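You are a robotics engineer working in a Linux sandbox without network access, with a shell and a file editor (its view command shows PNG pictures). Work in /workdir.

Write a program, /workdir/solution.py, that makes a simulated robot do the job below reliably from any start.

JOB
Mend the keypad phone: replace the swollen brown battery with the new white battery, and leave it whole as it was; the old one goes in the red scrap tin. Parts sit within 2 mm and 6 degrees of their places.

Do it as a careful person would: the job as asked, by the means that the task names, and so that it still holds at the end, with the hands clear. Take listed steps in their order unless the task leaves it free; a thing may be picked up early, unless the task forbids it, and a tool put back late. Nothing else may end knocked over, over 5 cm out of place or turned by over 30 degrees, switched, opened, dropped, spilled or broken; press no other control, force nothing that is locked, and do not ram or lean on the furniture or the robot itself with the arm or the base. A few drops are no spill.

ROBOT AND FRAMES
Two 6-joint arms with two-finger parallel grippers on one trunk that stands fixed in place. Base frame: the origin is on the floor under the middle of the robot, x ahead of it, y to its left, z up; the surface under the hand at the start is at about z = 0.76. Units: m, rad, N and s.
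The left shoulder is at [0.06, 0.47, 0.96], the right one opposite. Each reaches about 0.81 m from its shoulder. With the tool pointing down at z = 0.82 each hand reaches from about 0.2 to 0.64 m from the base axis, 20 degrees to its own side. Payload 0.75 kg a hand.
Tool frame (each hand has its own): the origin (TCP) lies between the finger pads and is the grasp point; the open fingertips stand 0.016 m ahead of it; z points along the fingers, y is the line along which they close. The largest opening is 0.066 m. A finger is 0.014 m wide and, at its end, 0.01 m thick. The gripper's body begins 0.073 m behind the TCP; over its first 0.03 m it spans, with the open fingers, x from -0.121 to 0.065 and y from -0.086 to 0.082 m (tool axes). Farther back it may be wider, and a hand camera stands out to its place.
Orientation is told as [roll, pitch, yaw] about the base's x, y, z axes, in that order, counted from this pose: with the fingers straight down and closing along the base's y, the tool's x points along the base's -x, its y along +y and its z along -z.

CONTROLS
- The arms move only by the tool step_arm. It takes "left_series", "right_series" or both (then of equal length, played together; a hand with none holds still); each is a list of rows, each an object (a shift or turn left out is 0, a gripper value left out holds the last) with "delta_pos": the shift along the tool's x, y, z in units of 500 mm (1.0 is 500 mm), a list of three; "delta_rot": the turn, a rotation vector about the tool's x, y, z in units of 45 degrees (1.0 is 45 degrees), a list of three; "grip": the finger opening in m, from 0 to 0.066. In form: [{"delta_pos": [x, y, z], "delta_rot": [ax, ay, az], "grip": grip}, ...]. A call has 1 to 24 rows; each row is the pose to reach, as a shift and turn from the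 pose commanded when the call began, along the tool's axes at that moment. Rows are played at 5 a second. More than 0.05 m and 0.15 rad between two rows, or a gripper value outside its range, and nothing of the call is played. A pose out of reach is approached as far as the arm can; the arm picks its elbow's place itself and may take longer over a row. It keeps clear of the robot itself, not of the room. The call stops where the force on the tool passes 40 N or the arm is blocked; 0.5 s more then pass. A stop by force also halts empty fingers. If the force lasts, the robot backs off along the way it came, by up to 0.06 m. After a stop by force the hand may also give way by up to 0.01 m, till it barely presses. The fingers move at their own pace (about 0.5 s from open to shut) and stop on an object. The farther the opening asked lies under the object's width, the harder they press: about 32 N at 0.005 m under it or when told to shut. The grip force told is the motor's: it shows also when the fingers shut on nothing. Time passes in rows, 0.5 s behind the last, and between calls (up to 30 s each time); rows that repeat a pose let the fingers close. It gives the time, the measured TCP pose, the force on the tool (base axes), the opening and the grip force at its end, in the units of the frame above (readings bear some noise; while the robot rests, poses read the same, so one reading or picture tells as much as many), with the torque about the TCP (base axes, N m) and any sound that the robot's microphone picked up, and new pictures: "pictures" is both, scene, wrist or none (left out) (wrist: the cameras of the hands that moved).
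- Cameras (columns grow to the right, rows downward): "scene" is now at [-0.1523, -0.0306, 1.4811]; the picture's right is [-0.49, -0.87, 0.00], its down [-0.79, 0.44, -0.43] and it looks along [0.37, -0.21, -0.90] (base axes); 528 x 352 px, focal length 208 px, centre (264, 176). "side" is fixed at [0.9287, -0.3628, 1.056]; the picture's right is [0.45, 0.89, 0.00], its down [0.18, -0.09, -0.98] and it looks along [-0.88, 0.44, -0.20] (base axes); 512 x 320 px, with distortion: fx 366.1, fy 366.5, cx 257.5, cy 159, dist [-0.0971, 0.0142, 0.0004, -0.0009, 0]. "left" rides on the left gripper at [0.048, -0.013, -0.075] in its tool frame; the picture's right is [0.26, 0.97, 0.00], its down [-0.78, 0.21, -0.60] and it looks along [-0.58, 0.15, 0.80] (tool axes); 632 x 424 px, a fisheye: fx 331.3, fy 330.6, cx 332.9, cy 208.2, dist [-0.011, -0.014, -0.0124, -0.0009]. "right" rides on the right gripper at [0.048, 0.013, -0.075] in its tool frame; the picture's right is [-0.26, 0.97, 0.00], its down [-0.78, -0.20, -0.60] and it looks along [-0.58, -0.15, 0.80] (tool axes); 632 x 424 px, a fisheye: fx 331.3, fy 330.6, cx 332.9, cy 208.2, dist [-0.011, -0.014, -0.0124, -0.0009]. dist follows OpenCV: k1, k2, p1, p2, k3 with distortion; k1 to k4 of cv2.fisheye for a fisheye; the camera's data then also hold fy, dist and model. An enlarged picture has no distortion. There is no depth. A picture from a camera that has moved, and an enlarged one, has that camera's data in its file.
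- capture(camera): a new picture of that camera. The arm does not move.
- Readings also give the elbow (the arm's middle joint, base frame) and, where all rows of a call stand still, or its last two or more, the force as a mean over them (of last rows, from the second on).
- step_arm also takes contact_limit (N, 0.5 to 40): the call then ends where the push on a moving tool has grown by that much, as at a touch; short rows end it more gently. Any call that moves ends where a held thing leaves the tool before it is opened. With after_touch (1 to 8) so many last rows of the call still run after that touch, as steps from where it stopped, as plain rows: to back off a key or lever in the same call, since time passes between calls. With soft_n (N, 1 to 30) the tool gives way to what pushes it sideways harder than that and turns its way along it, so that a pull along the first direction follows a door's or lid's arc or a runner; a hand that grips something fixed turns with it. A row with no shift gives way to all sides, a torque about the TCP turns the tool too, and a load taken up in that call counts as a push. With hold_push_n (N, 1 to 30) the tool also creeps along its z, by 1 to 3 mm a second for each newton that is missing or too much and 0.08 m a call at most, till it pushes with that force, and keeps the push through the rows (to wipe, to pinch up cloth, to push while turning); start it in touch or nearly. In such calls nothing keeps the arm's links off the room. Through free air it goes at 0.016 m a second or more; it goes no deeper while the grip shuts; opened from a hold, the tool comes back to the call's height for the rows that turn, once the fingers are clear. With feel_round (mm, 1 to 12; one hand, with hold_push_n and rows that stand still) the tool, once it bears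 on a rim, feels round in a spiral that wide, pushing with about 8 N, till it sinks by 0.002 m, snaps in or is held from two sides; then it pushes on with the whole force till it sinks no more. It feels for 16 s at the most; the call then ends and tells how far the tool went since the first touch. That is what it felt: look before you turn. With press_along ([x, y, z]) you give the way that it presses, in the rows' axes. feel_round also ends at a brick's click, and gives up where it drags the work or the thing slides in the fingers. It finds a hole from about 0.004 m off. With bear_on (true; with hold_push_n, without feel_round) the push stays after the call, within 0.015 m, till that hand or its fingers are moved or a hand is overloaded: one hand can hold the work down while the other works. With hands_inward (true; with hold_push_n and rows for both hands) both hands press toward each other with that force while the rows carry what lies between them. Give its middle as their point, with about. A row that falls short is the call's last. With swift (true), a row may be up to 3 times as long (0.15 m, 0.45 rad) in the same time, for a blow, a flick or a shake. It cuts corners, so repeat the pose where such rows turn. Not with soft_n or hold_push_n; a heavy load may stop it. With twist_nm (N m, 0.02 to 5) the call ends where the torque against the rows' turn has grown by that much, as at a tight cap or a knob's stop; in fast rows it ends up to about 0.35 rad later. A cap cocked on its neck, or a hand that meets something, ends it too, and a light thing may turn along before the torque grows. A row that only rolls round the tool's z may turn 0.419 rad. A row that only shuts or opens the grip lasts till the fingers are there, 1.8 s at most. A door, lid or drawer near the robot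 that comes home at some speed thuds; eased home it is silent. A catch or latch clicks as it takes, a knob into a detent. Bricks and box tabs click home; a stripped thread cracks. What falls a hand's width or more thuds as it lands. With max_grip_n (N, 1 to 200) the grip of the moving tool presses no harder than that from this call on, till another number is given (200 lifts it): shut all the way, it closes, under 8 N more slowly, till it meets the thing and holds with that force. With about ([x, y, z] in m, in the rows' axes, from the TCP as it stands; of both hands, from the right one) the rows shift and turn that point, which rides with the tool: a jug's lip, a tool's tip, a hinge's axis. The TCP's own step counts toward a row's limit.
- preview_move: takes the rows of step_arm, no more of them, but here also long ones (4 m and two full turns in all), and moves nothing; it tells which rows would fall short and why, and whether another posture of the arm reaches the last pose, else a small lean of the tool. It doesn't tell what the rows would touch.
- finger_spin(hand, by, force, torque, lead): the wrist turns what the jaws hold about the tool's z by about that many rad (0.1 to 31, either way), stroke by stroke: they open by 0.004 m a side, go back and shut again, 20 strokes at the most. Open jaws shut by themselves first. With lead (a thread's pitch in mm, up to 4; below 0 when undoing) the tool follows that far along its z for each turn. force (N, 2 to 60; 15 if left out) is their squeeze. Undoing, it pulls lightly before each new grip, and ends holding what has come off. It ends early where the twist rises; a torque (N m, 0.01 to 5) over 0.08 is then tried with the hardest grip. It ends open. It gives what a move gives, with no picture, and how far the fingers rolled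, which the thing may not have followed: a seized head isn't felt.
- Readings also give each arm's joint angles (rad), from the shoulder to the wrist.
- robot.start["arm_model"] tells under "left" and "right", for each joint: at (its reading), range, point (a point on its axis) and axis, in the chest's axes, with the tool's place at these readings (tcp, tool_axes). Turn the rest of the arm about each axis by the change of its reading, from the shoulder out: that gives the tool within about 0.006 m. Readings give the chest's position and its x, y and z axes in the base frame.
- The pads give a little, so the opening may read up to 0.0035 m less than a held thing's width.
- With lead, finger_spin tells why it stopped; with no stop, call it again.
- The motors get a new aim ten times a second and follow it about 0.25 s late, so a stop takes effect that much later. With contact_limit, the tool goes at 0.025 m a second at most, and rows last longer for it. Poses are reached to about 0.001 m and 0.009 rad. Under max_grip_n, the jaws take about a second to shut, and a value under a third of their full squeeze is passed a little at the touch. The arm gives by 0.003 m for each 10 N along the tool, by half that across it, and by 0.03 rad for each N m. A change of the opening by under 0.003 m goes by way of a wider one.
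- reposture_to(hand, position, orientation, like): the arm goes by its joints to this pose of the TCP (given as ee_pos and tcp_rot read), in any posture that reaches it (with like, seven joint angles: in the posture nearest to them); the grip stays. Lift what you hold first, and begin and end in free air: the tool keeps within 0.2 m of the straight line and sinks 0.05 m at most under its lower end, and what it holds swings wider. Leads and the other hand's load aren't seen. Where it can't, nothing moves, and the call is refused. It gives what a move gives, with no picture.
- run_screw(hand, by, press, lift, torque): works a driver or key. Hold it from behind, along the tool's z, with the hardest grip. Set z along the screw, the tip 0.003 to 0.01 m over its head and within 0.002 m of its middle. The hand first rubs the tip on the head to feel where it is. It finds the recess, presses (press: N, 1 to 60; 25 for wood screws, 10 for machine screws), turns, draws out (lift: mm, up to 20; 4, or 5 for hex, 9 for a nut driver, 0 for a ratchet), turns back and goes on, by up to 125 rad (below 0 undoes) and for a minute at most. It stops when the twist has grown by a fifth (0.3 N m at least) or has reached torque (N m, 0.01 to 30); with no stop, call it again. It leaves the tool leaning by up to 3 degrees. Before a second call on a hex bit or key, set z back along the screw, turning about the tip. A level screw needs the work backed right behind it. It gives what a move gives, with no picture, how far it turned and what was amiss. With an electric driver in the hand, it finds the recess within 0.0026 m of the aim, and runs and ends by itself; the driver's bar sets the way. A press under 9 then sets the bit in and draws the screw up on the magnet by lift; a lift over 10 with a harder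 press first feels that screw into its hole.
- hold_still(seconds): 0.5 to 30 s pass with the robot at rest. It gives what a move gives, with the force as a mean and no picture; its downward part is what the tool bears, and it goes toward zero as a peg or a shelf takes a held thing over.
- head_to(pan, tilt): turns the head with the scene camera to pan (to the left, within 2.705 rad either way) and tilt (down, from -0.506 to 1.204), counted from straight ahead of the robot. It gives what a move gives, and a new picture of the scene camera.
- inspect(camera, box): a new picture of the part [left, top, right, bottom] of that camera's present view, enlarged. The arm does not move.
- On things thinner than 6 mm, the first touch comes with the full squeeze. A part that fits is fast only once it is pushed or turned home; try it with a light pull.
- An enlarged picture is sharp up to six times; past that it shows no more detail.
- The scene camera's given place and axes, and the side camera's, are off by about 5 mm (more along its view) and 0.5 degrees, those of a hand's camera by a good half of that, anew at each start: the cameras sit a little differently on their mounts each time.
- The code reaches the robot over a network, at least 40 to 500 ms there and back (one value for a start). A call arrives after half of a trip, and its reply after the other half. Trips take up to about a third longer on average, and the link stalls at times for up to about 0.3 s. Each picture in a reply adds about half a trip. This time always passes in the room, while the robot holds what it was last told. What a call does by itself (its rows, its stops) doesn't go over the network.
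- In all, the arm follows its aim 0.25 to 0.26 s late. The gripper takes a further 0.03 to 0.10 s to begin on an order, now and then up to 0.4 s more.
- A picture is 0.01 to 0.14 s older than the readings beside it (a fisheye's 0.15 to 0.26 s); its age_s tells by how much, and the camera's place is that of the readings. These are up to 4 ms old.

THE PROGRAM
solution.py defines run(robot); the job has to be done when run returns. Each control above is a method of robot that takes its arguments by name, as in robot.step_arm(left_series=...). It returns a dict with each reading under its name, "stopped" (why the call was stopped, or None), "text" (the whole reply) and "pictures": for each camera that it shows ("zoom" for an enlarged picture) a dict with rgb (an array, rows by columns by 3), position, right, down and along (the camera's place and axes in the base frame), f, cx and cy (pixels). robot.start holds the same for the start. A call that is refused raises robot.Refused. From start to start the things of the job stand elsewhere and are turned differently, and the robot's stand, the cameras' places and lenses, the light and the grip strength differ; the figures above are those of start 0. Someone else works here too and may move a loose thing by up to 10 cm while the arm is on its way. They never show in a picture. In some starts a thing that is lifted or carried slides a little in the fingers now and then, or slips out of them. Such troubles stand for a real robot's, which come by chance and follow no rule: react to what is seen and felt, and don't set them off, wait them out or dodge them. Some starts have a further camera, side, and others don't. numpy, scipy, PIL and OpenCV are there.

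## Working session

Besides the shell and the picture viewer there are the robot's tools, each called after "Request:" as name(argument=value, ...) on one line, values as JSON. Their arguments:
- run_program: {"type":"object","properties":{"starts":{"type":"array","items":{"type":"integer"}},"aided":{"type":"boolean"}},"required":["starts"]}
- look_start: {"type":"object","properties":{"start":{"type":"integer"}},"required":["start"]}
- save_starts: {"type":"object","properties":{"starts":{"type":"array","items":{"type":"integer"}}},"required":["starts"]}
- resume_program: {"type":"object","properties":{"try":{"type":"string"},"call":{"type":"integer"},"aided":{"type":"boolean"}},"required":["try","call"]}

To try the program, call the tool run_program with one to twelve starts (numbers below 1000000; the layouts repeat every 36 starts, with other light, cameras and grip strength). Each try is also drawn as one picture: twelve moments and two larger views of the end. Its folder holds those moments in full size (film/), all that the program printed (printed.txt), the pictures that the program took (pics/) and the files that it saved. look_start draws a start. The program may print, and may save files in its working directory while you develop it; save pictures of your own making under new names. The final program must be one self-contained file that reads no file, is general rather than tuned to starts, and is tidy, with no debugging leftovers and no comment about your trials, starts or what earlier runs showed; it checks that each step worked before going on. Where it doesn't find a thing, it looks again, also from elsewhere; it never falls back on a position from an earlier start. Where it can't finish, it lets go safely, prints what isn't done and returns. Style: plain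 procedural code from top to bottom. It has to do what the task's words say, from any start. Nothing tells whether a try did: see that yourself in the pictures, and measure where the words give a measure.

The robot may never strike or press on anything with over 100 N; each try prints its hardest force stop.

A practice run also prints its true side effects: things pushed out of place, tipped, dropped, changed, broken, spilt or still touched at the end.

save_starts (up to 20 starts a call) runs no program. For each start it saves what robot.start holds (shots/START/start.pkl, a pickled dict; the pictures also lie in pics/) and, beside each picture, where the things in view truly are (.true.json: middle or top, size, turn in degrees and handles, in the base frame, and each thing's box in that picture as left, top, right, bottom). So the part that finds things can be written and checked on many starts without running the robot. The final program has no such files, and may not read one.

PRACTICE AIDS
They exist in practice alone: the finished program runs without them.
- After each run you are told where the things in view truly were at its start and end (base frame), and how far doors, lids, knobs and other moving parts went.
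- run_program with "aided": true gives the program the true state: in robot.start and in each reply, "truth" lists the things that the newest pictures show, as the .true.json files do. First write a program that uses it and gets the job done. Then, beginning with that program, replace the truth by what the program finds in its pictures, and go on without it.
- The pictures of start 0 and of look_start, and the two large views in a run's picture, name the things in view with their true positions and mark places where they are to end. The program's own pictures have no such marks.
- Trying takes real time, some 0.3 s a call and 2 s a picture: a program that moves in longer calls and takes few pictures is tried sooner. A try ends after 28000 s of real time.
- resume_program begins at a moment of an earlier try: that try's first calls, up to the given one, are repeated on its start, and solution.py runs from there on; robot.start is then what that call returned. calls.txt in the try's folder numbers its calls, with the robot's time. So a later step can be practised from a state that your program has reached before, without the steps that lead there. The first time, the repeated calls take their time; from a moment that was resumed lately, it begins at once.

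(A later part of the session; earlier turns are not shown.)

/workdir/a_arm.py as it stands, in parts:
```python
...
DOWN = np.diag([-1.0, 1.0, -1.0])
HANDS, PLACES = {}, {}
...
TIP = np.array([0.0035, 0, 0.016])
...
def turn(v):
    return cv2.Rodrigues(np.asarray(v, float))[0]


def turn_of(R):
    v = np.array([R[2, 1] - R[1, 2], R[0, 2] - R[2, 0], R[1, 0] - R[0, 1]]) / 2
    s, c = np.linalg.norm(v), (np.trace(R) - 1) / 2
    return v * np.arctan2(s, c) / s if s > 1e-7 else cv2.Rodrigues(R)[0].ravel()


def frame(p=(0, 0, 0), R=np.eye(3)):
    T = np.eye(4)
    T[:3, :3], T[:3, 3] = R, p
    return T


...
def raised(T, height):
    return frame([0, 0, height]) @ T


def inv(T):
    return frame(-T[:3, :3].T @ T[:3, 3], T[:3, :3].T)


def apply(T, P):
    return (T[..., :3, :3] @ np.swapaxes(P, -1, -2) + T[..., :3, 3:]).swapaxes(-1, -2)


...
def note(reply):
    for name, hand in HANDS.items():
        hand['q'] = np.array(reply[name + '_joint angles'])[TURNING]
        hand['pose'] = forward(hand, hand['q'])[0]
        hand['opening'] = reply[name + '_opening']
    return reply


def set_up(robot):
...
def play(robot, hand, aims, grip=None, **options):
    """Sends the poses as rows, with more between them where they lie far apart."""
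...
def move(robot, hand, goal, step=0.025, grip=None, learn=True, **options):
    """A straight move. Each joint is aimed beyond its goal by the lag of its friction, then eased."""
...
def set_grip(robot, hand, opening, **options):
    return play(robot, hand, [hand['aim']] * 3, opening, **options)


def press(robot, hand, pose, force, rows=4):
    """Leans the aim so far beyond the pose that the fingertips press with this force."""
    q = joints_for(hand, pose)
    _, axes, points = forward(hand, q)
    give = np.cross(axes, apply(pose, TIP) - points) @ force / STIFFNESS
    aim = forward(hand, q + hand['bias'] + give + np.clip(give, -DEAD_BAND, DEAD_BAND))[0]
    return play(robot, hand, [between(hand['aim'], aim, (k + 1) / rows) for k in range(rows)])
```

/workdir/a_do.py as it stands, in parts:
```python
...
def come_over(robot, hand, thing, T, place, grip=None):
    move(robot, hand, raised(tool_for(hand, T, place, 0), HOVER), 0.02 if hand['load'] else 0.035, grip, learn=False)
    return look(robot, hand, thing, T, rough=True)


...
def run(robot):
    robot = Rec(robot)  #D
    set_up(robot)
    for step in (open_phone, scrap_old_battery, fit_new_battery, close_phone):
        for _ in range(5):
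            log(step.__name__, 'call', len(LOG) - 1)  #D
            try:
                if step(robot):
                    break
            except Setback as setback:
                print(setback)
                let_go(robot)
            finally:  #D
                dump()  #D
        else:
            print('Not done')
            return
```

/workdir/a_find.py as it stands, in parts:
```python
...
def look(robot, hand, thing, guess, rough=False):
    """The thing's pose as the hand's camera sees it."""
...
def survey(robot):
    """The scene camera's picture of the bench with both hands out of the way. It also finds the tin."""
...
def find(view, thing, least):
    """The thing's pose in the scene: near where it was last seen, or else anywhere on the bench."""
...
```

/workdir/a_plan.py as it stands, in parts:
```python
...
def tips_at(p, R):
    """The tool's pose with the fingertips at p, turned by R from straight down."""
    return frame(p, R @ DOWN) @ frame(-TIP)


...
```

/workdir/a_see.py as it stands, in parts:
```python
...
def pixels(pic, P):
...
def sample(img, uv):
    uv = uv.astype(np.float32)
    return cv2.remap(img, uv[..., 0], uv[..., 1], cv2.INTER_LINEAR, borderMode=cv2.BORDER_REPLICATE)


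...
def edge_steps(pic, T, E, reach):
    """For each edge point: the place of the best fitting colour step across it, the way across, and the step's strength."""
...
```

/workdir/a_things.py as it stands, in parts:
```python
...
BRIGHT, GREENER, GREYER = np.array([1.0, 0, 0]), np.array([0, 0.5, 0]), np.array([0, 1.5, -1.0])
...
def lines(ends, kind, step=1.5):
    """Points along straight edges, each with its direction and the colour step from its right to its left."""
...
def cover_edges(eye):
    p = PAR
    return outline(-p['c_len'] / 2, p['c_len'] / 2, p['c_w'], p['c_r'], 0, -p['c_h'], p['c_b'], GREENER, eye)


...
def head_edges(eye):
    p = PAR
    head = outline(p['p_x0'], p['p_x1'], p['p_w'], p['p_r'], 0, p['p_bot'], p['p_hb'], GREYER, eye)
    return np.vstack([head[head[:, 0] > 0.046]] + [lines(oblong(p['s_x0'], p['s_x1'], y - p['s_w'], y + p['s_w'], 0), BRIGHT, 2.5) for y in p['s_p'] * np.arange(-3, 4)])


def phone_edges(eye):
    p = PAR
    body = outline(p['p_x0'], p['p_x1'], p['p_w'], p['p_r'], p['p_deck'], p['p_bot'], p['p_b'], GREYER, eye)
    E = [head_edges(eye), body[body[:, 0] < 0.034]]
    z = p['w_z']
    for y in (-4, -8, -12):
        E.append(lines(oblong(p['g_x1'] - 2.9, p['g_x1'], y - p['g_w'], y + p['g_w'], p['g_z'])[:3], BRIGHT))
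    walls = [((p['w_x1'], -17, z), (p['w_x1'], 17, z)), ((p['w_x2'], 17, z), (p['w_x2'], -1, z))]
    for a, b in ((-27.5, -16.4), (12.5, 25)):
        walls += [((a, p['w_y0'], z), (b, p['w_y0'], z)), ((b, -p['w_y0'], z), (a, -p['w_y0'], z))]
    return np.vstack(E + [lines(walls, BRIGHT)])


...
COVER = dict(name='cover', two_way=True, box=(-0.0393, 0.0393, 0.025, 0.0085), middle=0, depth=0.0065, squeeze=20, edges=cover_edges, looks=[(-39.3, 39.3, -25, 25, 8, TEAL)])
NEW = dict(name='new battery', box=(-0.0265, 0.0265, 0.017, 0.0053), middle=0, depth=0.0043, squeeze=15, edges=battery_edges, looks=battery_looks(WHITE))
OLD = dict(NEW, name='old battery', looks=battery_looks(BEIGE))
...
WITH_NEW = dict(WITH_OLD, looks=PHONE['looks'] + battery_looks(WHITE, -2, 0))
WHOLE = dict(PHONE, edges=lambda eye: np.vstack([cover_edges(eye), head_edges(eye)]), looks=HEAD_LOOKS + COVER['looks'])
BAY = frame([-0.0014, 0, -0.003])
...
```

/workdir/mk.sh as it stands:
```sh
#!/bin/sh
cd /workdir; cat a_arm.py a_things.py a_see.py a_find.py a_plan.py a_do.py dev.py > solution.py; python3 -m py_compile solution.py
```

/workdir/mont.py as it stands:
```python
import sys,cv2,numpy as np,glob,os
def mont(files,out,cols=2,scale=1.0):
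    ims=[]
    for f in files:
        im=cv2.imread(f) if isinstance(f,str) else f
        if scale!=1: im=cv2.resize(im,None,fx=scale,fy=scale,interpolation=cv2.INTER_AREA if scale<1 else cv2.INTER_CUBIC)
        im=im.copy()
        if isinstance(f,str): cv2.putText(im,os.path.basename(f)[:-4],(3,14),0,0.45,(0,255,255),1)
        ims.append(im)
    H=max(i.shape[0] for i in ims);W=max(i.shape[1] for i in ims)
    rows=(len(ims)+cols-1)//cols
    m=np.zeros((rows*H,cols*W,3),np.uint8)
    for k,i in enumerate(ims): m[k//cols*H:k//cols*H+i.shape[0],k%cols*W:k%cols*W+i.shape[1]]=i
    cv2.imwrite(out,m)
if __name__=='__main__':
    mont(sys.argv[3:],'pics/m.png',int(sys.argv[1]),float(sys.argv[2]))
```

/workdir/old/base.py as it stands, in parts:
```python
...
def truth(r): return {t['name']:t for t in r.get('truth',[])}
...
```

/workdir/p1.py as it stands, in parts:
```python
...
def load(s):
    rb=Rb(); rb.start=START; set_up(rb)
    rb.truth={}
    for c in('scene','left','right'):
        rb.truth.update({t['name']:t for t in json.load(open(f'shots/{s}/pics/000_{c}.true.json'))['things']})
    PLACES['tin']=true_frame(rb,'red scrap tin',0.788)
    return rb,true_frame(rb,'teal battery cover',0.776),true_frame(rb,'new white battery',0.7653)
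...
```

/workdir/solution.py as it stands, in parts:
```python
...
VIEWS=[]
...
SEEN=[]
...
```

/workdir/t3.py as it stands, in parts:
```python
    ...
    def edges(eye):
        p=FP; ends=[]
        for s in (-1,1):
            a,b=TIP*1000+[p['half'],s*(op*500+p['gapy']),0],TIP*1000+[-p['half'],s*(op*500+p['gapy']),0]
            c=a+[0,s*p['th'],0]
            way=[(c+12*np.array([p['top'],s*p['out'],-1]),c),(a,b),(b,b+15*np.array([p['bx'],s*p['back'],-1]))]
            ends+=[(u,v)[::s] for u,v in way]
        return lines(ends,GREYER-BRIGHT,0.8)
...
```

```bash
cd /workdir; python3 - <<'E'
s=open('a_arm.py').read()
s=s.replace("apply(pose, TIP) - points","apply(pose, TIP[None]) - points")
open('a_arm.py','w').write(s)
s=open('a_do.py').read()
s=s.replace("            finally:  #D\n                dump()  #D\n","")
s=s.replace("    robot = Rec(robot)  #D\n","")
open('a_do.py','w').write(s)
E
cat > dev.py <<'E'


import pickle, atexit
np.set_printoptions(suppress=True, linewidth=200, precision=2)
LOG=[]; SEEN=[]; VIEWS=[]
OUT=open('out.txt','a') if 'NOOUT' not in globals() else None
def log(*a): print(*[round(float(v),3) if isinstance(v,(float,np.floating)) else v for v in a],file=OUT,flush=True)
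def pack(pic): return dict({k:v for k,v in pic.items() if k not in('colours','free','rgb')},png=cv2.imencode('.png',pic['rgb'])[1])
def unpack(pic): return dict(pic,rgb=cv2.imdecode(pic['png'],1))
class Rec:
    def __init__(s,robot): s.r=robot; s.start=robot.start; s.Refused=robot.Refused; LOG.append(('start',{},robot.start,{})); s.truth={t['name']:t for t in robot.start.get('truth',[])}
    def __getattr__(s,n):
        f=getattr(s.r,n)
        def g(**k):
            c={h:{a:(b['name'] if a=='load' and b else b) for a,b in v.items()} for h,v in HANDS.items()}
            o=f(**k); LOG.append((n,k,dict(o,pictures={a:pack(b) for a,b in o.get('pictures',{}).items() if k.get('camera')=='scene' or n=='head_to'}),c))
            s.truth.update({t['name']:t for t in o.get('truth',[])})
            x=extra(o)
            if x and n not in('inspect','capture','head_to'): log('   call',len(LOG)-1,n,x[:250])
            if k.get('camera')=='scene':
                for t in o.get('truth',[]):
                    if t['name'] in('black keypad phone','teal battery cover','new white battery','swollen brown battery','red scrap tin'): log('      truth',t['name'],t['centre'],(t['yaw']+270)%360-180,t['tilt'])
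            return o
        return g
KEEP=('clock','left_','right_','chest','head pan','left joints allow','right joints allow')
def extra(r): return ' | '.join(l for l in r['text'].split('\n') if not l.startswith(KEEP))
def true_frame(robot,name,z):
    t=robot.truth[name]; return frame([*t['centre'][:2],z],turn([0,0,np.radians(t['yaw']+90)]))
def mm(T): return np.r_[T[:3,3]*1000,np.degrees(turn_of(T[:3,:3]))]
def tip_in(hand,T): return mm(inv(T)@hand['pose']@frame(TIP,DOWN))
def draw(pic,edges,T,k=1,im=None):
    if im is None: im=cv2.resize(pic['rgb'],None,fx=k,fy=k,interpolation=cv2.INTER_CUBIC)
    L=inv(pic['place'])@T; E=edges(inv(L)[:3,3]); u=pixels(pic,apply(L,E[:,:3])); uv=(u+0.5)*k-0.5
    f,n,s=edge_steps(pic,L,E,2); ok=(np.abs(((u-f)*n).sum(1))<1)&(s>0.024); fr=sample(pic['free'],u[None])[0]>0.99
    for p,o,v in zip(uv,ok,fr):
        if np.abs(p).max()<5000: cv2.circle(im,(int(round(p[0]*16)),int(round(p[1]*16))),22,((0,255,0) if o else (255,0,0)) if v else (0,0,255),-1,cv2.LINE_AA,4)
    return im
def model_name(thing): return next((k for k in('COVER','NEW','OLD','TIN','PHONE','EMPTY','WITH_OLD','WITH_NEW','WHOLE') if globals()[k] is thing),'other')
def seen(pic,thing,guess,T,share):
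    if OUT is None: return
    n=len(SEEN); SEEN.append(dict(pic=pack(pic),free=np.packbits(pic['free']>0.5),name=model_name(thing),guess=guess,T=T,share=share,call=len(LOG)-1))
    log('   seen',n,'call',len(LOG)-1,model_name(thing),float(share),'d',mm(inv(guess)@T))
    cv2.imwrite('seen%03d.jpg'%n,draw(pic,thing['edges'],T)[...,::-1],[1,88])
def dump():
    pickle.dump(LOG,open('log.pkl','wb')); pickle.dump(SEEN,open('seen.pkl','wb')); pickle.dump(VIEWS,open('views.pkl','wb'))
def hd(hold):
    R=hold[:3,:3]@DOWN; f=R[1,1]<0; return '%s%+.2f'%('F' if f else 'n',np.arcsin(-R[2,0]))
if 'run' in globals():
    job=run
    def run(robot):
        try: job(Rec(robot))
        finally: dump()
E
./mk.sh
```

```text
(no output)
```

Request:
run_program(starts=[18], aided=true)

```text
start 18: the program crashed; ended at 62 s after 32 calls; force stops 0; side effects: kp phone is still touched; kp cover is still touched; picture: runs/024_start18/film.png
truly, at the start (base frame, m): black keypad phone middle [0.339, -0.015, 0.768], turned -86.0 degrees; new white battery middle [0.425, 0.17, 0.765], turned -162.0 degrees; teal battery cover middle [0.32, -0.016, 0.772], turned -86.0 degrees; tin top [0.372, -0.133, 0.764], turned -94.0 degrees; red scrap tin middle [0.372, -0.133, 0.774], turned -94.0 degrees; battery rest middle [0.429, 0.103, 0.766], turned -113.0 degrees; power bank button middle [0.614, -0.095, 0.779], slid to -0.0 (shut 0.0, open 0.002); charging board middle [0.55, 0.04, 0.763], turned -86.0 degrees; cordless soldering iron middle [0.693, -0.165, 0.786], turned 0.0 degrees; soldering iron rest middle [0.674, -0.165, 0.774], turned 0.0 degrees; red opened phone middle [0.535, 0.37, 0.764], turned -90.0 degrees; wireless power bank middle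 [0.695, -0.07, 0.769], turned -90.0 degrees; hot plate dial middle [0.685, 0.222, 0.788], turned to -50.0 degrees (shut -50.0, open 50.0)
truly, at the end (base frame, m): black keypad phone middle [0.338, -0.017, 0.776], turned -85.0 degrees; new white battery middle [0.425, 0.17, 0.765], turned -162.0 degrees; teal battery cover middle [0.32, -0.019, 0.782], turned -86.0 degrees; tin top [0.372, -0.133, 0.764], turned -94.0 degrees; battery rest middle [0.429, 0.103, 0.766], turned -113.0 degrees; red scrap tin middle [0.372, -0.133, 0.774], turned -94.0 degrees; charging board middle [0.55, 0.04, 0.763], turned -86.0 degrees; wireless power bank middle [0.695, -0.07, 0.769], turned -90.0 degrees; cordless soldering iron middle [0.693, -0.165, 0.786], turned 0.0 degrees; soldering iron rest middle [0.674, -0.165, 0.774], turned 0.0 degrees; battery charger middle [0.725, 0.05, 0.774], turned -90.0 degrees; charger lid middle [0.737, 0.051, 0.793], turned to -0.0 degrees (shut 0.0, open 105.0); hot plate dial middle [0.685, 0.222, 0.788], turned to -50.0 degrees (shut -50.0, open 50.0); red opened phone middle [0.535, 0.37, 0.764], turned -90.0 degrees
truly, parts that move: power bank button slides from 0 (shut) to 2 (open) mm: -0 at the start, -0 to -0 on the way, -0 at the end; hot plate dial turns from -50 (shut) to 50 (open) degrees: -50 at the start, -50 to -50 on the way, -50 at the end; hot plate power button slides from 0 (shut) to 2 (open) mm: -0 at the start, -0 to -0 on the way, -0 at the end; charger power button slides from 0 (shut) to 2 (open) mm: -0 at the start, -0 to -0 on the way, -0 at the end; charger lid turns from 0 (shut) to 105 (open) degrees: -0 at the start, -0 to -0 on the way, -0 at the end; soldering iron power button slides from 0 (shut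) to 2 (open) mm: -0 at the start, -0 to -0 on the way, -0 at the end
Traceback (most recent call last):
  File "solution.py", line 1013, in run
    try: job(Rec(robot))
         ~~~^^^^^^^^^^^^
  File "solution.py", line 955, in run
    if step(robot):
       ~~~~^^^^^^^
  File "solution.py", line 867, in open_phone
    log('   pop', reply['heard'])  #D
                  ~~~~~^^^^^^^^^
KeyError: 'heard'
```

```bash
cd /workdir; tail -8 runs/024_start18/out.txt; ls runs/024_start18/film; cat lg.py; python3 lg.py runs/024_start18 24 33
```

```text
   close right 0 [ 1.5   0.58  2.3   0.01 -0.35  0.01]
   seen 7 call 23 WHOLE 0.987 d [-0.05 -0.92 -0.33 -0.19 -0.   -0.01]
   close right 0 [-0.67 -1.27 -0.9  -0.12  0.18  0.03]
   seen 8 call 25 WHOLE 0.978 d [-0.01  0.39 -0.09  0.06 -0.04  0.08]
   close right 0 [ 0.92 -0.7  -0.03 -0.38 -0.11 -0.08]
   seen 9 call 27 WHOLE 0.978 d [ 0.5   0.46  1.04  0.02 -0.12  0.11]
   close right 0 [ 0.3  -0.36 -0.57 -0.04  0.02 -0.19]
   seen 10 call 29 WHOLE 0.8 d [-0.38 -0.45  0.07  0.09 -0.3   0.54]
00_0s.png
01_9s.png
02_12s.png
03_20s.png
04_29s.png
05_34s.png
06_40s.png
07_46s.png
08_51s.png
09_57s.png
10_62s.png
11_62s.png
import pickle,sys,numpy as np
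np.set_printoptions(suppress=True, linewidth=220, precision=1)
log=pickle.load(open(sys.argv[1]+'/log.pkl','rb'))
a=int(sys.argv[2]) if len(sys.argv)>2 else 0; b=int(sys.argv[3]) if len(sys.argv)>3 else 10**6
KEEP=('clock','left_','right_','chest','head pan','left joints allow','right joints allow')
for i,(n,k,o,c) in enumerate(log):
    if not a<=i<=b: continue
    hs=[h for h in ('left','right') if h+'_series' in k or k.get('camera')==h or k.get('hand')==h]
    s='%3d %6.1f %-9s'%(i,o.get('clock',0),n[:9])
    for h in hs:
        if n!='inspect' and h+'_ee_pos' in o: s+=' %s n%d %s F%s op%.1f g%.0f'%(h[0],len(k.get(h+'_series',[])),np.array(o[h+'_ee_pos'])*1000,np.array(o[h+'_contact_force']),o[h+'_opening']*1000,o[h+'_gripper_force'])
    for t in o.get('truth',[]):
        for key,nm in (('keypad','ph'),('cover','cv'),('brown','ob'),('white b','nb')):
            if key in t['name']: s+=' %s(%.0f %.0f %.0f y%.0f t%.0f)'%(nm,*(np.array(t['centre'])*1000),t['yaw'],t['tilt'])
    if n!='inspect' and n!='start': s+=' '+' | '.join(l for l in o['text'].split('\n') if not l.startswith(KEEP))[:200]
    print(s)
 24   48.1 step_arm  r n4 [313.8 -13.5 787.8] F[ 0.3 -1.2 -1.6] op60.0 g0 ph(339 -15 768 y-86 t0) nb(425 170 765 y-162 t4) cv(320 -16 772 y-86 t0) 
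 25    0.0 inspect   ph(339 -15 768 y-86 t0) nb(425 170 765 y-162 t4) cv(320 -16 772 y-86 t0)
 26   50.7 step_arm  r n4 [313.5 -13.2 787.5] F[ 1.1  1.1 -1.4] op60.0 g0 ph(339 -15 768 y-86 t0) nb(425 170 765 y-162 t4) cv(320 -16 772 y-86 t0) 
 27    0.0 inspect   ph(339 -15 768 y-86 t0) nb(425 170 765 y-162 t4) cv(320 -16 772 y-86 t0)
 28   53.6 step_arm  r n3 [312.6 -12.3 788.4] F[ 0.4  5.8 -0.1] op49.3 g20 ph(339 -15 768 y-86 t0) nb(425 170 765 y-162 t4) cv(320 -16 772 y-86 t0) 
 29    0.0 inspect   ph(339 -15 768 y-86 t0) nb(425 170 765 y-162 t4) cv(320 -16 772 y-86 t0)
 30   56.6 step_arm  l n6 [392.3  -1.1 799.7] F[-4.8  3.6  5.9] op0.3 g19 ph(339 -15 768 y-86 t0) nb(425 170 765 y-162 t4) cv(320 -17 771 y-86 t0) 
 31   58.3 step_arm  l n4 [392.3  -1.2 799.7] F[-5.9  5.6 12.8] op0.3 g19 ph(339 -16 768 y-86 t0) nb(425 170 765 y-162 t4) cv(320 -17 772 y-86 t0) 
 32   62.1 step_arm  r n14 [313.1 -15.4 798.9] F[ 2.8  9.6 -6.8] op49.3 g20 ph(338 -17 776 y-85 t8) nb(425 170 765 y-162 t4) cv(320 -19 782 y-86 t8) 
```

View /workdir/runs/024_start18/film.png

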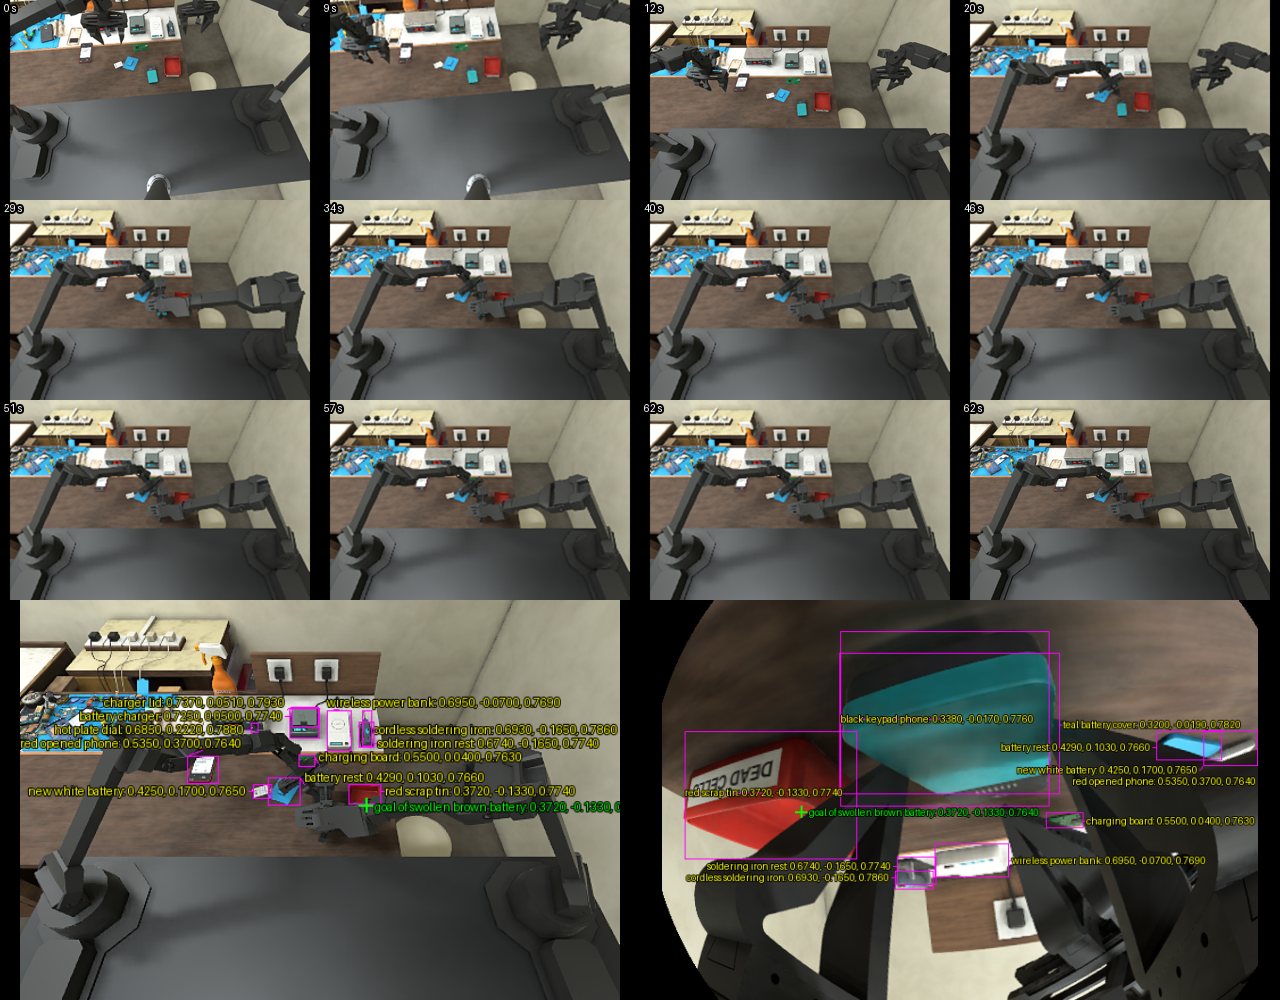

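```bash
cd /workdir; cat > rs.py <<'E'

def restore(robot,folder,call):
    """state as it was after `call` in that run"""
    old=pickle.load(open('/workdir/runs/%s/log.pkl'%folder,'rb'))
    rec=Rec(robot); rec.start=old[0][2]; set_up(rec)
    things={t['name']:t for t in (NEW,OLD,COVER,WHOLE)}
    for h,v in old[call+1][3].items(): HANDS[h].update(v,load=things.get(v['load']))
    note(robot.start)
    S=[s for s in pickle.load(open('/workdir/runs/%s/seen.pkl'%folder,'rb'))]
    for c,P in pickle.load(open('/workdir/runs/%s/views.pkl'%folder,'rb')):
        if c<=call+8: PLACES.update(P)
    return rec,old,S
def tru(robot,*names): return ' '.join('%s %s y%.0f t%.0f'%(n[:6],np.array(t['centre'])*1000,t['yaw'],t['tilt']) for n in names for k,t in robot.truth.items() if n in k and 'centre' in t)
E
cat > e22.py <<'E'
H_X,H_F=0.047,20
def run(robot):
    robot,old,S=restore(robot,'024_start18',28)
    L,R=HANDS['left'],HANDS['right']
    pinned=S[10]['T']
    lean=inv(pinned)@L['pose']; Rl=lean[:3,:3]
    corner=min((Rl@[a,0,0] for a in(-0.005,0.005)),key=lambda v:v[2])
    P=pinned@frame(np.array([H_X,0,0])-corner,Rl)@frame(-TIP)
    move(robot,L,raised(P,0.01),0.004); pinned2=look(robot,L,WHOLE,pinned); P=pinned2@inv(pinned)@P
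    move(robot,L,raised(P,0.002),0.004,learn=False)
    r=press(robot,L,P,[0,0,-H_F]); print(tip_in(L,pinned2),r['left_contact_force'])
    start=R['pose']; A=R['aim']
    for k in range(1,16):
        r=play(robot,R,[raised(A,0.002*k)]*2)
        print(k*2,'%.1f'%(1000*(R['pose'][2,3]-start[2,3])),r['right_contact_force'],r.get('heard'),tru(robot,'keypad','cover'))
        if r.get('heard'): break
E
cat > mke.sh <<'E'
#!/bin/sh
cd /workdir; cat a_arm.py a_things.py a_see.py a_find.py a_plan.py a_do.py dev.py rs.py $1 > solution.py; python3 -m py_compile solution.py
E
chmod +x mke.sh; ./mke.sh e22.py
```

```text
(no output)
```

Request:
resume_program(try="024_start18", call=28, aided=true)

```text
start 18: the program ran to its end; ended at 81 s after 19 calls; force stops 0; side effects: kp phone is still touched; kp cover is still touched; picture: runs/025_start18/film.png
truly, at the start (base frame, m): black keypad phone middle [0.339, -0.015, 0.768], turned -86.0 degrees; new white battery middle [0.425, 0.17, 0.765], turned -162.0 degrees; teal battery cover middle [0.32, -0.016, 0.772], turned -86.0 degrees; tin top [0.372, -0.133, 0.764], turned -94.0 degrees; red scrap tin middle [0.372, -0.133, 0.774], turned -94.0 degrees; battery rest middle [0.429, 0.103, 0.766], turned -113.0 degrees; power bank button middle [0.614, -0.095, 0.779], slid to -0.0 (shut 0.0, open 0.002); charging board middle [0.55, 0.04, 0.763], turned -86.0 degrees; cordless soldering iron middle [0.693, -0.165, 0.786], turned 0.0 degrees; soldering iron rest middle [0.674, -0.165, 0.774], turned 0.0 degrees; red opened phone middle [0.535, 0.37, 0.764], turned -90.0 degrees; wireless power bank middle [0.695, -0.07, 0.769], turned -90.0 degrees; hot plate dial middle [0.685,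 0.222, 0.788], turned to -50.0 degrees (shut -50.0, open 50.0)
truly, at the end (base frame, m): black keypad phone middle [0.339, -0.016, 0.768], turned -86.0 degrees; new white battery middle [0.425, 0.17, 0.765], turned -162.0 degrees; teal battery cover middle [0.318, -0.019, 0.791], turned -86.0 degrees; swollen brown battery middle [0.319, -0.017, 0.77], turned -86.0 degrees; tin top [0.372, -0.133, 0.764], turned -94.0 degrees; battery rest middle [0.429, 0.103, 0.766], turned -113.0 degrees; red scrap tin middle [0.372, -0.133, 0.774], turned -94.0 degrees; charging board middle [0.55, 0.04, 0.763], turned -86.0 degrees; wireless power bank middle [0.695, -0.07, 0.769], turned -90.0 degrees; cordless soldering iron middle [0.693, -0.165, 0.786], turned 0.0 degrees; soldering iron rest middle [0.674, -0.165, 0.774], turned 0.0 degrees; battery charger middle [0.725, 0.05, 0.774], turned -90.0 degrees; charger lid middle [0.737, 0.051, 0.793], turned to -0.0 degrees (shut 0.0, open 105.0); hot plate dial middle [0.685, 0.222, 0.788], turned to -50.0 degrees (shut -50.0, open 50.0); red opened phone middle [0.535, 0.37, 0.764], turned -90.0 degrees
truly, parts that move: power bank button slides from 0 (shut) to 2 (open) mm: -0 at the start, -0 to -0 on the way, -0 at the end; hot plate dial turns from -50 (shut) to 50 (open) degrees: -50 at the start, -50 to -50 on the way, -50 at the end; hot plate power button slides from 0 (shut) to 2 (open) mm: -0 at the start, -0 to -0 on the way, -0 at the end; charger lid turns from 0 (shut) to 105 (open) degrees: -0 at the start, -0 to -0 on the way, -0 at the end
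[ 43.39  -2.18   8.57 -28.99  22.3   14.34] [1.8, 0.4, 31.2]
2 -0.1 [0.2, -1.2, -1.0] None keypad [339. -16. 768.] y-86 t0 cover [320. -18. 772.] y-86 t0
4 -0.1 [0.9, 0.7, 0.1] None keypad [339. -16. 768.] y-86 t0 cover [320. -18. 772.] y-86 t0
6 1.4 [2.9, 1.1, -2.7] None keypad [339. -16. 768.] y-86 t0 cover [320. -18. 772.] y-86 t0
8 1.2 [4.5, 4.2, -3.6] None keypad [339. -16. 768.] y-86 t0 cover [320. -18. 773.] y-86 t0
10 1.7 [4.3, 6.2, -4.7] None keypad [339. -16. 768.] y-86 t0 cover [320. -18. 773.] y-86 t1
12 3.3 [2.4, 5.0, -4.9] None keypad [339. -16. 768.] y-86 t0 cover [320. -19. 775.] y-86 t1
14 4.4 [2.6, 6.4, -5.7] None keypad [339. -16. 768.] y-86 t0 cover [319. -19. 776.] y-86 t1
16 4.2 [2.4, 3.8, -6.0] None keypad [339. -16. 768.] y-86 t0 cover [319. -20. 776.] y-86 t1
18 4.9 [2.8, 8.1, -8.0] None keypad [339. -16. 768.] y-86 t0 cover [319. -20. 777.] y-86 t1
20 9.4 [2.0, 3.0, -4.5] None keypad [339. -16. 768.] y-86 t0 cover [318. -20. 780.] y-86 t1
22 10.7 [0.8, 2.0, -4.2] None keypad [339. -16. 768.] y-86 t0 cover [318. -20. 782.] y-86 t1
24 12.7 [1.7, 4.4, -5.2] None keypad [339. -16. 768.] y-86 t0 cover [318. -20. 785.] y-86 t1
26 17.2 [1.8, 4.2, -5.0] None keypad [339. -16. 768.] y-86 t0 cover [318. -19. 788.] y-86 t1
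28 16.9 [1.4, 4.1, -4.2] None keypad [339. -16. 768.] y-86 t0 cover [318. -19. 789.] y-86 t1
30 19.4 [1.5, 3.9, -4.2] None keypad [339. -16. 768.] y-86 t0 cover [318. -19. 791.] y-86 t1
```

```bash
cd /workdir; cat runs/025_start18/out.txt; python3 lg.py runs/025_start18 0 8; python3 mont.py 2 0.8 runs/024_start18/seen001.jpg runs/024_start18/seen010.jpg runs/025_start18/seen000.jpg runs/024_start18/seen009.jpg; python3 lg.py runs/022_start11 24 36
```

```text
   seen 0 call 2 WHOLE 0.915 d [ 1.06  1.42 -1.98 -0.36  0.94 -0.05]
   call 4 step_arm heard: pop
 24    0.0 inspect   ph(410 -20 768 y-96 t0) nb(422 146 765 y54 t5) cv(391 -18 772 y-96 t0)
 25   43.7 step_arm  r n3 [385.2 -20.  786.1] F[-3.1 -6.4 -0.8] op49.5 g18 ph(410 -19 768 y-96 t0) nb(422 146 765 y54 t5) cv(392 -17 772 y-96 t0) 
 26   45.6 step_arm  l n6 [455.1   0.1 788.6] F[-0.5  1.   1.8] op0.1 g24 ph(410 -19 768 y-96 t1) nb(422 146 765 y54 t5) cv(392 -17 772 y-96 t1) 
 27   47.1 step_arm  l n4 [455.1   0.5 788.7] F[-4.   3.9 11.1] op0.1 g24 ph(410 -19 768 y-96 t0) nb(422 146 765 y54 t5) cv(392 -17 772 y-96 t1) heard: pop
 28   50.7 step_arm  r n14 [384.6 -22.  801.5] F[-2.1 -4.4 -1. ] op49.5 g18 ph(410 -19 768 y-96 t0) nb(422 146 765 y54 t5) cv(392 -18 788 y-96 t1) 
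 29   53.2 step_arm  l n9 [453.7   0.6 826.7] F[-5.6  4.1 -1.6] op0.1 g24 ph(408 -18 768 y-96 t0) nb(422 146 765 y54 t5) cv(392 -18 789 y-96 t1) 
 30   57.0 step_arm  l n15 [296.7 358.9 982.8] F[-1.6  0.3 -2.6] op65.8 g0 ph(408 -18 768 y-96 t0) nb(422 146 765 y54 t5) cv(392 -17 789 y-96 t1) 
 31   59.5 step_arm  r n9 [282.   -3.4 800.1] F[ 0.7  2.9 -2. ] op49.5 g18 ph(408 -18 768 y-96 t0) nb(422 146 765 y54 t5) cv(289 0 787 y-96 t0) 
 32   62.1 step_arm  r n9 [283.8  -3.2 776.6] F[ 0.  -2.2  3.2] op49.5 g18 ph(408 -18 768 y-96 t0) nb(422 146 765 y54 t5) cv(291 1 764 y-96 t0) 
 33   63.6 step_arm  r n3 [283.6  -2.  777. ] F[-0.6 -0.6  1.4] op66.1 g0 ph(408 -18 768 y-96 t0) nb(422 146 765 y54 t5) cv(291 1 764 y-96 t0) 
 34   65.6 step_arm  r n6 [280.9  -3.4 821.1] F[ 1.6  4.  -1.9] op66.1 g0 ph(408 -18 768 y-96 t0) nb(422 146 765 y54 t5) cv(291 1 764 y-96 t0) 
 35   67.9 step_arm  r n8 [386.2 -22.9 827.9] F[-1.2 -1.3 -1.1] op66.1 g0 ph(408 -18 768 y-96 t0) nb(422 146 765 y54 t5) cv(291 1 764 y-96 t0) 
 36    0.0 inspect   ph(408 -18 768 y-96 t0) nb(422 146 765 y54 t5) cv(291 1 764 y-96 t0) ob(388 -16 770 y-96 t0)Traceback (most recent call last):
  File "/workdir/lg.py", line 3, in <module>
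    log=pickle.load(open(sys.argv[1]+'/log.pkl','rb'))
                    ~~~~^^^^^^^^^^^^^^^^^^^^^^^^^^^^^
FileNotFoundError: [Errno 2] No such file or directory: 'runs/025_start18/log.pkl'
```

View /workdir/pics/m.png

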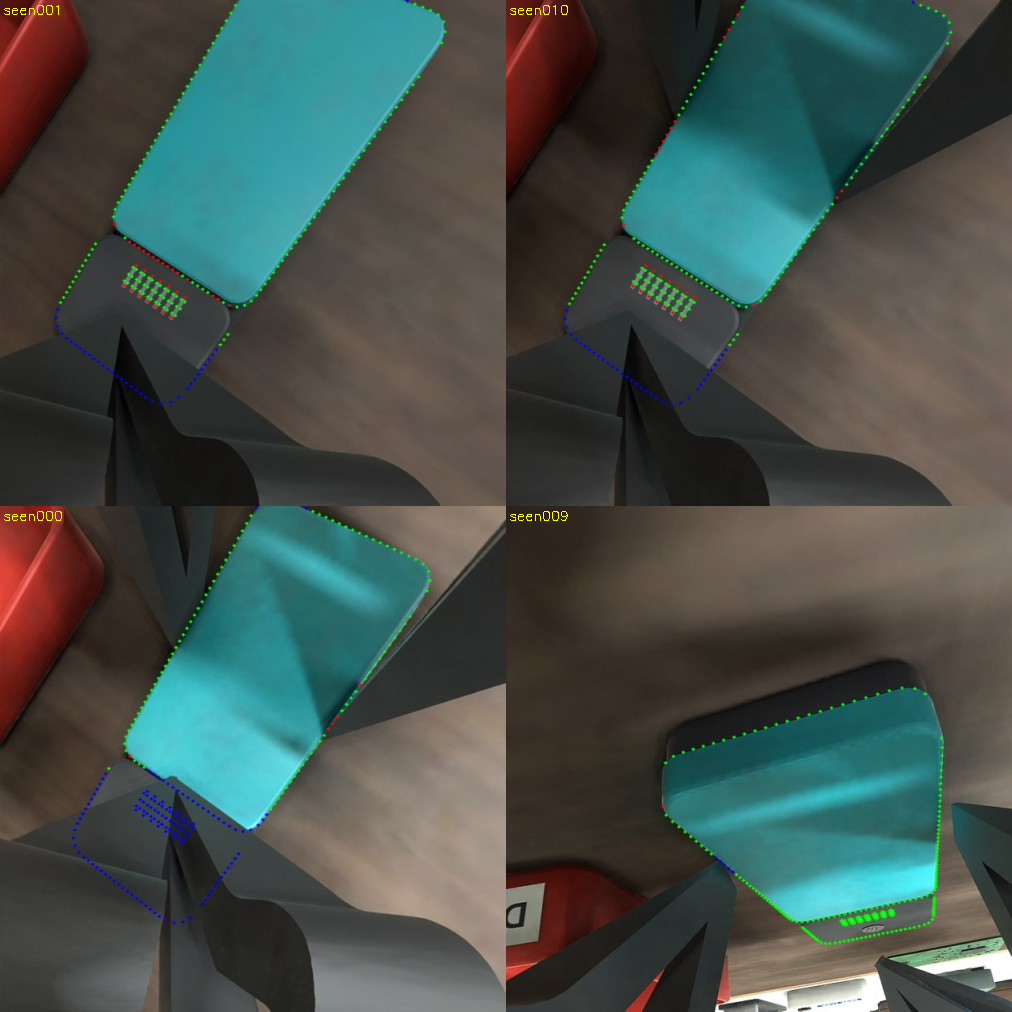

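```bash
cd /workdir; python3 - <<'E'
s=open('a_things.py').read()
s=s.replace("def phone_edges(eye):",'''def whole_edges(eye):
    cover = cover_edges(eye)
    return np.vstack([cover[cover[:, 0] < 0.035], lines([((39.1, -17, -0.3), (39.1, 17, -0.3))], GREENER, 2), head_edges(eye)])


def phone_edges(eye):''')
s=s.replace("edges=lambda eye: np.vstack([cover_edges(eye), head_edges(eye)])","edges=whole_edges")
open('a_things.py','w').write(s)
s=open('a_do.py').read()
s=s.replace("reply['heard']","reply.get('heard')")
open('a_do.py','w').write(s)
E
cat > e22.py <<'E'
H_X,H_F=0.052,15
def run(robot):
    robot,old,S=restore(robot,'024_start18',26)
    L,R=HANDS['left'],HANDS['right']
    pinned=look(robot,L,WHOLE,S[10]['T'])
    lean=inv(pinned)@L['pose']; Rl=lean[:3,:3]
    corner=min((Rl@[a,0,0] for a in(-0.005,0.005)),key=lambda v:v[2])
    P=pinned@frame(np.array([H_X,0,0])-corner,Rl)@frame(-TIP)
    move(robot,L,raised(P,0.008),0.004); pinned2=look(robot,L,WHOLE,pinned); P=pinned2@inv(pinned)@P
    r=move(robot,L,raised(P,0.001),0.004,learn=False); print(tip_in(L,pinned2),r['left_contact_force'],corner*1000)
    r=press(robot,L,P,[0,0,-H_F]); print(tip_in(L,pinned2),r['left_contact_force'])
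    r=set_grip(robot,R,0.038,max_grip_n=20); print(r['right_contact_force'],r.get('heard'))
    start=R['pose']; A=R['aim']
    for k in range(1,16):
        r=play(robot,R,[raised(A,0.0015*k)]*2)
        print(k*1.5,'%.1f'%(1000*(R['pose'][2,3]-start[2,3])),r['right_contact_force'],r.get('heard'),tru(robot,'keypad','cover'))
        if r.get('heard'): break
E
./mke.sh e22.py
```

```text
(no output)
```

Request:
resume_program(try="024_start18", call=26, aided=true)

```text
start 18: the program ran to its end; ended at 68 s after 12 calls; force stops 0; side effects: kp phone is still touched; kp cover is still touched; picture: runs/026_start18/film.png
truly, at the start (base frame, m): black keypad phone middle [0.339, -0.015, 0.768], turned -86.0 degrees; new white battery middle [0.425, 0.17, 0.765], turned -162.0 degrees; teal battery cover middle [0.32, -0.016, 0.772], turned -86.0 degrees; tin top [0.372, -0.133, 0.764], turned -94.0 degrees; red scrap tin middle [0.372, -0.133, 0.774], turned -94.0 degrees; battery rest middle [0.429, 0.103, 0.766], turned -113.0 degrees; power bank button middle [0.614, -0.095, 0.779], slid to -0.0 (shut 0.0, open 0.002); charging board middle [0.55, 0.04, 0.763], turned -86.0 degrees; cordless soldering iron middle [0.693, -0.165, 0.786], turned 0.0 degrees; soldering iron rest middle [0.674, -0.165, 0.774], turned 0.0 degrees; red opened phone middle [0.535, 0.37, 0.764], turned -90.0 degrees; wireless power bank middle [0.695, -0.07, 0.769], turned -90.0 degrees; hot plate dial middle [0.685, 0.222, 0.788], turned to -50.0 degrees (shut -50.0, open 50.0)
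truly, at the end (base frame, m): black keypad phone middle [0.336, -0.016, 0.768], turned -86.0 degrees; new white battery middle [0.425, 0.17, 0.765], turned -162.0 degrees; teal battery cover middle [0.317, -0.018, 0.772], turned -86.0 degrees; tin top [0.372, -0.133, 0.764], turned -94.0 degrees; battery rest middle [0.429, 0.103, 0.766], turned -113.0 degrees; red scrap tin middle [0.372, -0.133, 0.774], turned -94.0 degrees; charging board middle [0.55, 0.04, 0.763], turned -86.0 degrees; wireless power bank middle [0.695, -0.07, 0.769], turned -90.0 degrees; cordless soldering iron middle [0.693, -0.165, 0.786], turned 0.0 degrees; soldering iron rest middle [0.674, -0.165, 0.774], turned 0.0 degrees; battery charger middle [0.725, 0.05, 0.774], turned -90.0 degrees; charger lid middle [0.737, 0.051, 0.793], turned to -0.0 degrees (shut 0.0, open 105.0); hot plate dial middle [0.685, 0.222, 0.788], turned to -50.0 degrees (shut -50.0, open 50.0); red opened phone middle [0.535, 0.37, 0.764], turned -90.0 degrees
truly, parts that move: power bank button slides from 0 (shut) to 2 (open) mm: -0 at the start, -0 to -0 on the way, -0 at the end; hot plate dial turns from -50 (shut) to 50 (open) degrees: -50 at the start, -50 to -50 on the way, -50 at the end; hot plate power button slides from 0 (shut) to 2 (open) mm: -0 at the start, -0 to -0 on the way, -0 at the end; charger lid turns from 0 (shut) to 105 (open) degrees: -0 at the start, -0 to -0 on the way, -0 at the end
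[ 49.16  -1.32   7.39 -29.04  21.6   14.5 ] [0.7, 0.6, 1.0] [ 4.5   0.72 -2.05]
[ 49.44  -1.45   6.95 -29.13  21.54  14.68] [3.3, -0.3, 21.6]
[0.5, 1.3, 0.6] None
1.5 -0.5 [1.6, 3.5, -1.3] None keypad [336. -16. 768.] y-86 t0 cover [317. -17. 772.] y-86 t0
3.0 -0.6 [2.4, 3.6, -2.0] None keypad [336. -16. 768.] y-86 t0 cover [317. -17. 772.] y-86 t0
4.5 -0.8 [2.7, 5.8, -3.1] None keypad [336. -16. 768.] y-86 t0 cover [317. -17. 772.] y-86 t0
6.0 0.1 [4.2, 5.8, -7.1] None keypad [336. -16. 768.] y-86 t0 cover [317. -17. 772.] y-86 t0
7.5 -0.1 [5.0, 6.7, -6.8] None keypad [336. -16. 768.] y-86 t0 cover [317. -17. 772.] y-86 t0
9.0 -0.3 [2.4, 6.4, -4.9] pop keypad [336. -16. 768.] y-86 t0 cover [317. -18. 772.] y-86 t0
```

```bash
cd /workdir; cat > e23.py <<'E'
def run(robot):
    robot=Rec(robot); set_up(robot)
    view=survey(robot); T=find(view,WHOLE,0.6); h=HANDS['right']
    first=True
    for rx,ry in ((0,0),(0,-0.3),(0,-0.6),(0,0.3),(0,0.55),(0.3,0),(0.55,0),(-0.3,0),(0.4,0.4),(0.4,-0.4)):
        P=tips_at([0.005,0,0],turn([rx,ry,0]))
        if first: T=come_over(robot,h,WHOLE,T,P,0); first=False
        move(robot,h,raised(T@P,0.025),0.01); T=look(robot,h,WHOLE,T,True)
        move(robot,h,raised(T@P,0.012),0.01); T=look(robot,h,WHOLE,T)
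        move(robot,h,raised(T@P,0.006),0.002,learn=False)
        r=press(robot,h,raised(T@P,0.001),[0,0,-4]); T=look(robot,h,WHOLE,T)
        print(rx,ry,tip_in(h,T),r['right_contact_force'],round(SEEN[-1]['share'],2))
        move(robot,h,raised(T@P,0.025),0.01,learn=False)
    dump()
E
./mke.sh e23.py
```

```text
(no output)
```

Request:
run_program(starts=[18], aided=true)

```text
start 18: the program crashed; ended at 28 s after 12 calls; force stops 0; side effects: none; picture: runs/027_start18/film.png
truly, at the start (base frame, m): black keypad phone middle [0.339, -0.015, 0.768], turned -86.0 degrees; new white battery middle [0.425, 0.17, 0.765], turned -162.0 degrees; teal battery cover middle [0.32, -0.016, 0.772], turned -86.0 degrees; tin top [0.372, -0.133, 0.764], turned -94.0 degrees; red scrap tin middle [0.372, -0.133, 0.774], turned -94.0 degrees; battery rest middle [0.429, 0.103, 0.766], turned -113.0 degrees; power bank button middle [0.614, -0.095, 0.779], slid to -0.0 (shut 0.0, open 0.002); charging board middle [0.55, 0.04, 0.763], turned -86.0 degrees; cordless soldering iron middle [0.693, -0.165, 0.786], turned 0.0 degrees; soldering iron rest middle [0.674, -0.165, 0.774], turned 0.0 degrees; red opened phone middle [0.535, 0.37, 0.764], turned -90.0 degrees; wireless power bank middle [0.695, -0.07, 0.769], turned -90.0 degrees; hot plate dial middle [0.685, 0.222, 0.788], turned to -50.0 degrees (shut -50.0, open 50.0)
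truly, at the end (base frame, m): black keypad phone middle [0.339, -0.015, 0.768], turned -86.0 degrees; new white battery middle [0.425, 0.17, 0.765], turned -162.0 degrees; teal battery cover middle [0.32, -0.016, 0.772], turned -86.0 degrees; tin top [0.372, -0.133, 0.764], turned -94.0 degrees; red scrap tin middle [0.372, -0.133, 0.774], turned -94.0 degrees; battery rest middle [0.429, 0.103, 0.766], turned -113.0 degrees; charging board middle [0.55, 0.04, 0.763], turned -86.0 degrees; red opened phone middle [0.535, 0.37, 0.764], turned -90.0 degrees; cordless soldering iron middle [0.693, -0.165, 0.786], turned 0.0 degrees; wireless power bank middle [0.695, -0.07, 0.769], turned -90.0 degrees; soldering iron rest middle [0.674, -0.165, 0.774], turned 0.0 degrees; battery charger middle [0.725, 0.05, 0.774], turned -90.0 degrees; hot plate power button middle [0.693, 0.348, 0.791], slid to -0.0 (shut 0.0, open 0.002); charger lid middle [0.737, 0.051, 0.793], turned to -0.0 degrees (shut 0.0, open 105.0); gold back cover middle [0.68, 0.455, 0.763], turned -4.0 degrees
truly, parts that move: power bank button slides from 0 (shut) to 2 (open) mm: -0 at the start, -0 to -0 on the way, -0 at the end; hot plate dial turns from -50 (shut) to 50 (open) degrees: -50 at the start, -50 to -50 on the way, -50 at the end; hot plate power button slides from 0 (shut) to 2 (open) mm: -0 at the start, -0 to -0 on the way, -0 at the end; charger power button slides from 0 (shut) to 2 (open) mm: -0 at the start, -0 to -0 on the way, -0 at the end; charger lid turns from 0 (shut) to 105 (open) degrees: -0 at the start, -0 to -0 on the way, -0 at the end
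Traceback (most recent call last):
  File "solution.py", line 1041, in run
    move(robot,h,raised(T@P,0.012),0.01); T=look(robot,h,WHOLE,T)
                                            ~~~~^^^^^^^^^^^^^^^^^
  File "solution.py", line 534, in look
    raise Setback(f"the {thing['name']} is not where it was")
<run_path>.Setback: the phone is not where it was
```

```bash
cd /workdir; cat runs/027_start18/out.txt; python3 mont.py 2 0.7 runs/027_start18/seen00*.jpg
```

```text
eye left [ 0.58 -1.83 -5.14  0.12 -0.02 -0.19] 1.0
eye right [ 0.2  -0.76 -2.07  0.   -0.02 -0.02] 0.976
      truth black keypad phone [0.339, -0.015, 0.768] 4.0 0
      truth new white battery [0.425, 0.17, 0.765] -72.0 4
      truth teal battery cover [0.32, -0.016, 0.772] 4.0 0
      truth red scrap tin [0.372, -0.133, 0.774] -4.0 0
   spy tin (0.07, -0.42, 0) 0.28 0.696 [ 378.83 -126.83   -3.  ]
   spy phone (0.25, 0.1, -0.07) 0.28 0.905 [317.93  -9.09   3.  ]
   seen 0 call 8 WHOLE 0.667 d [-11.29  -1.98   1.05  -0.28  -1.46  -2.86]
   seen 1 call 10 WHOLE 0.554 d [-15.08  -0.78   0.03   0.23   0.28   0.08]
   seen 2 call 12 WHOLE 0.27 d [-0.01 -0.94 -0.39  0.   -0.21 -0.15]
   seen 3 call 12 WHOLE 0.304 d [-24.23   0.52  -0.81 -11.7    0.46  -0.53]
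```

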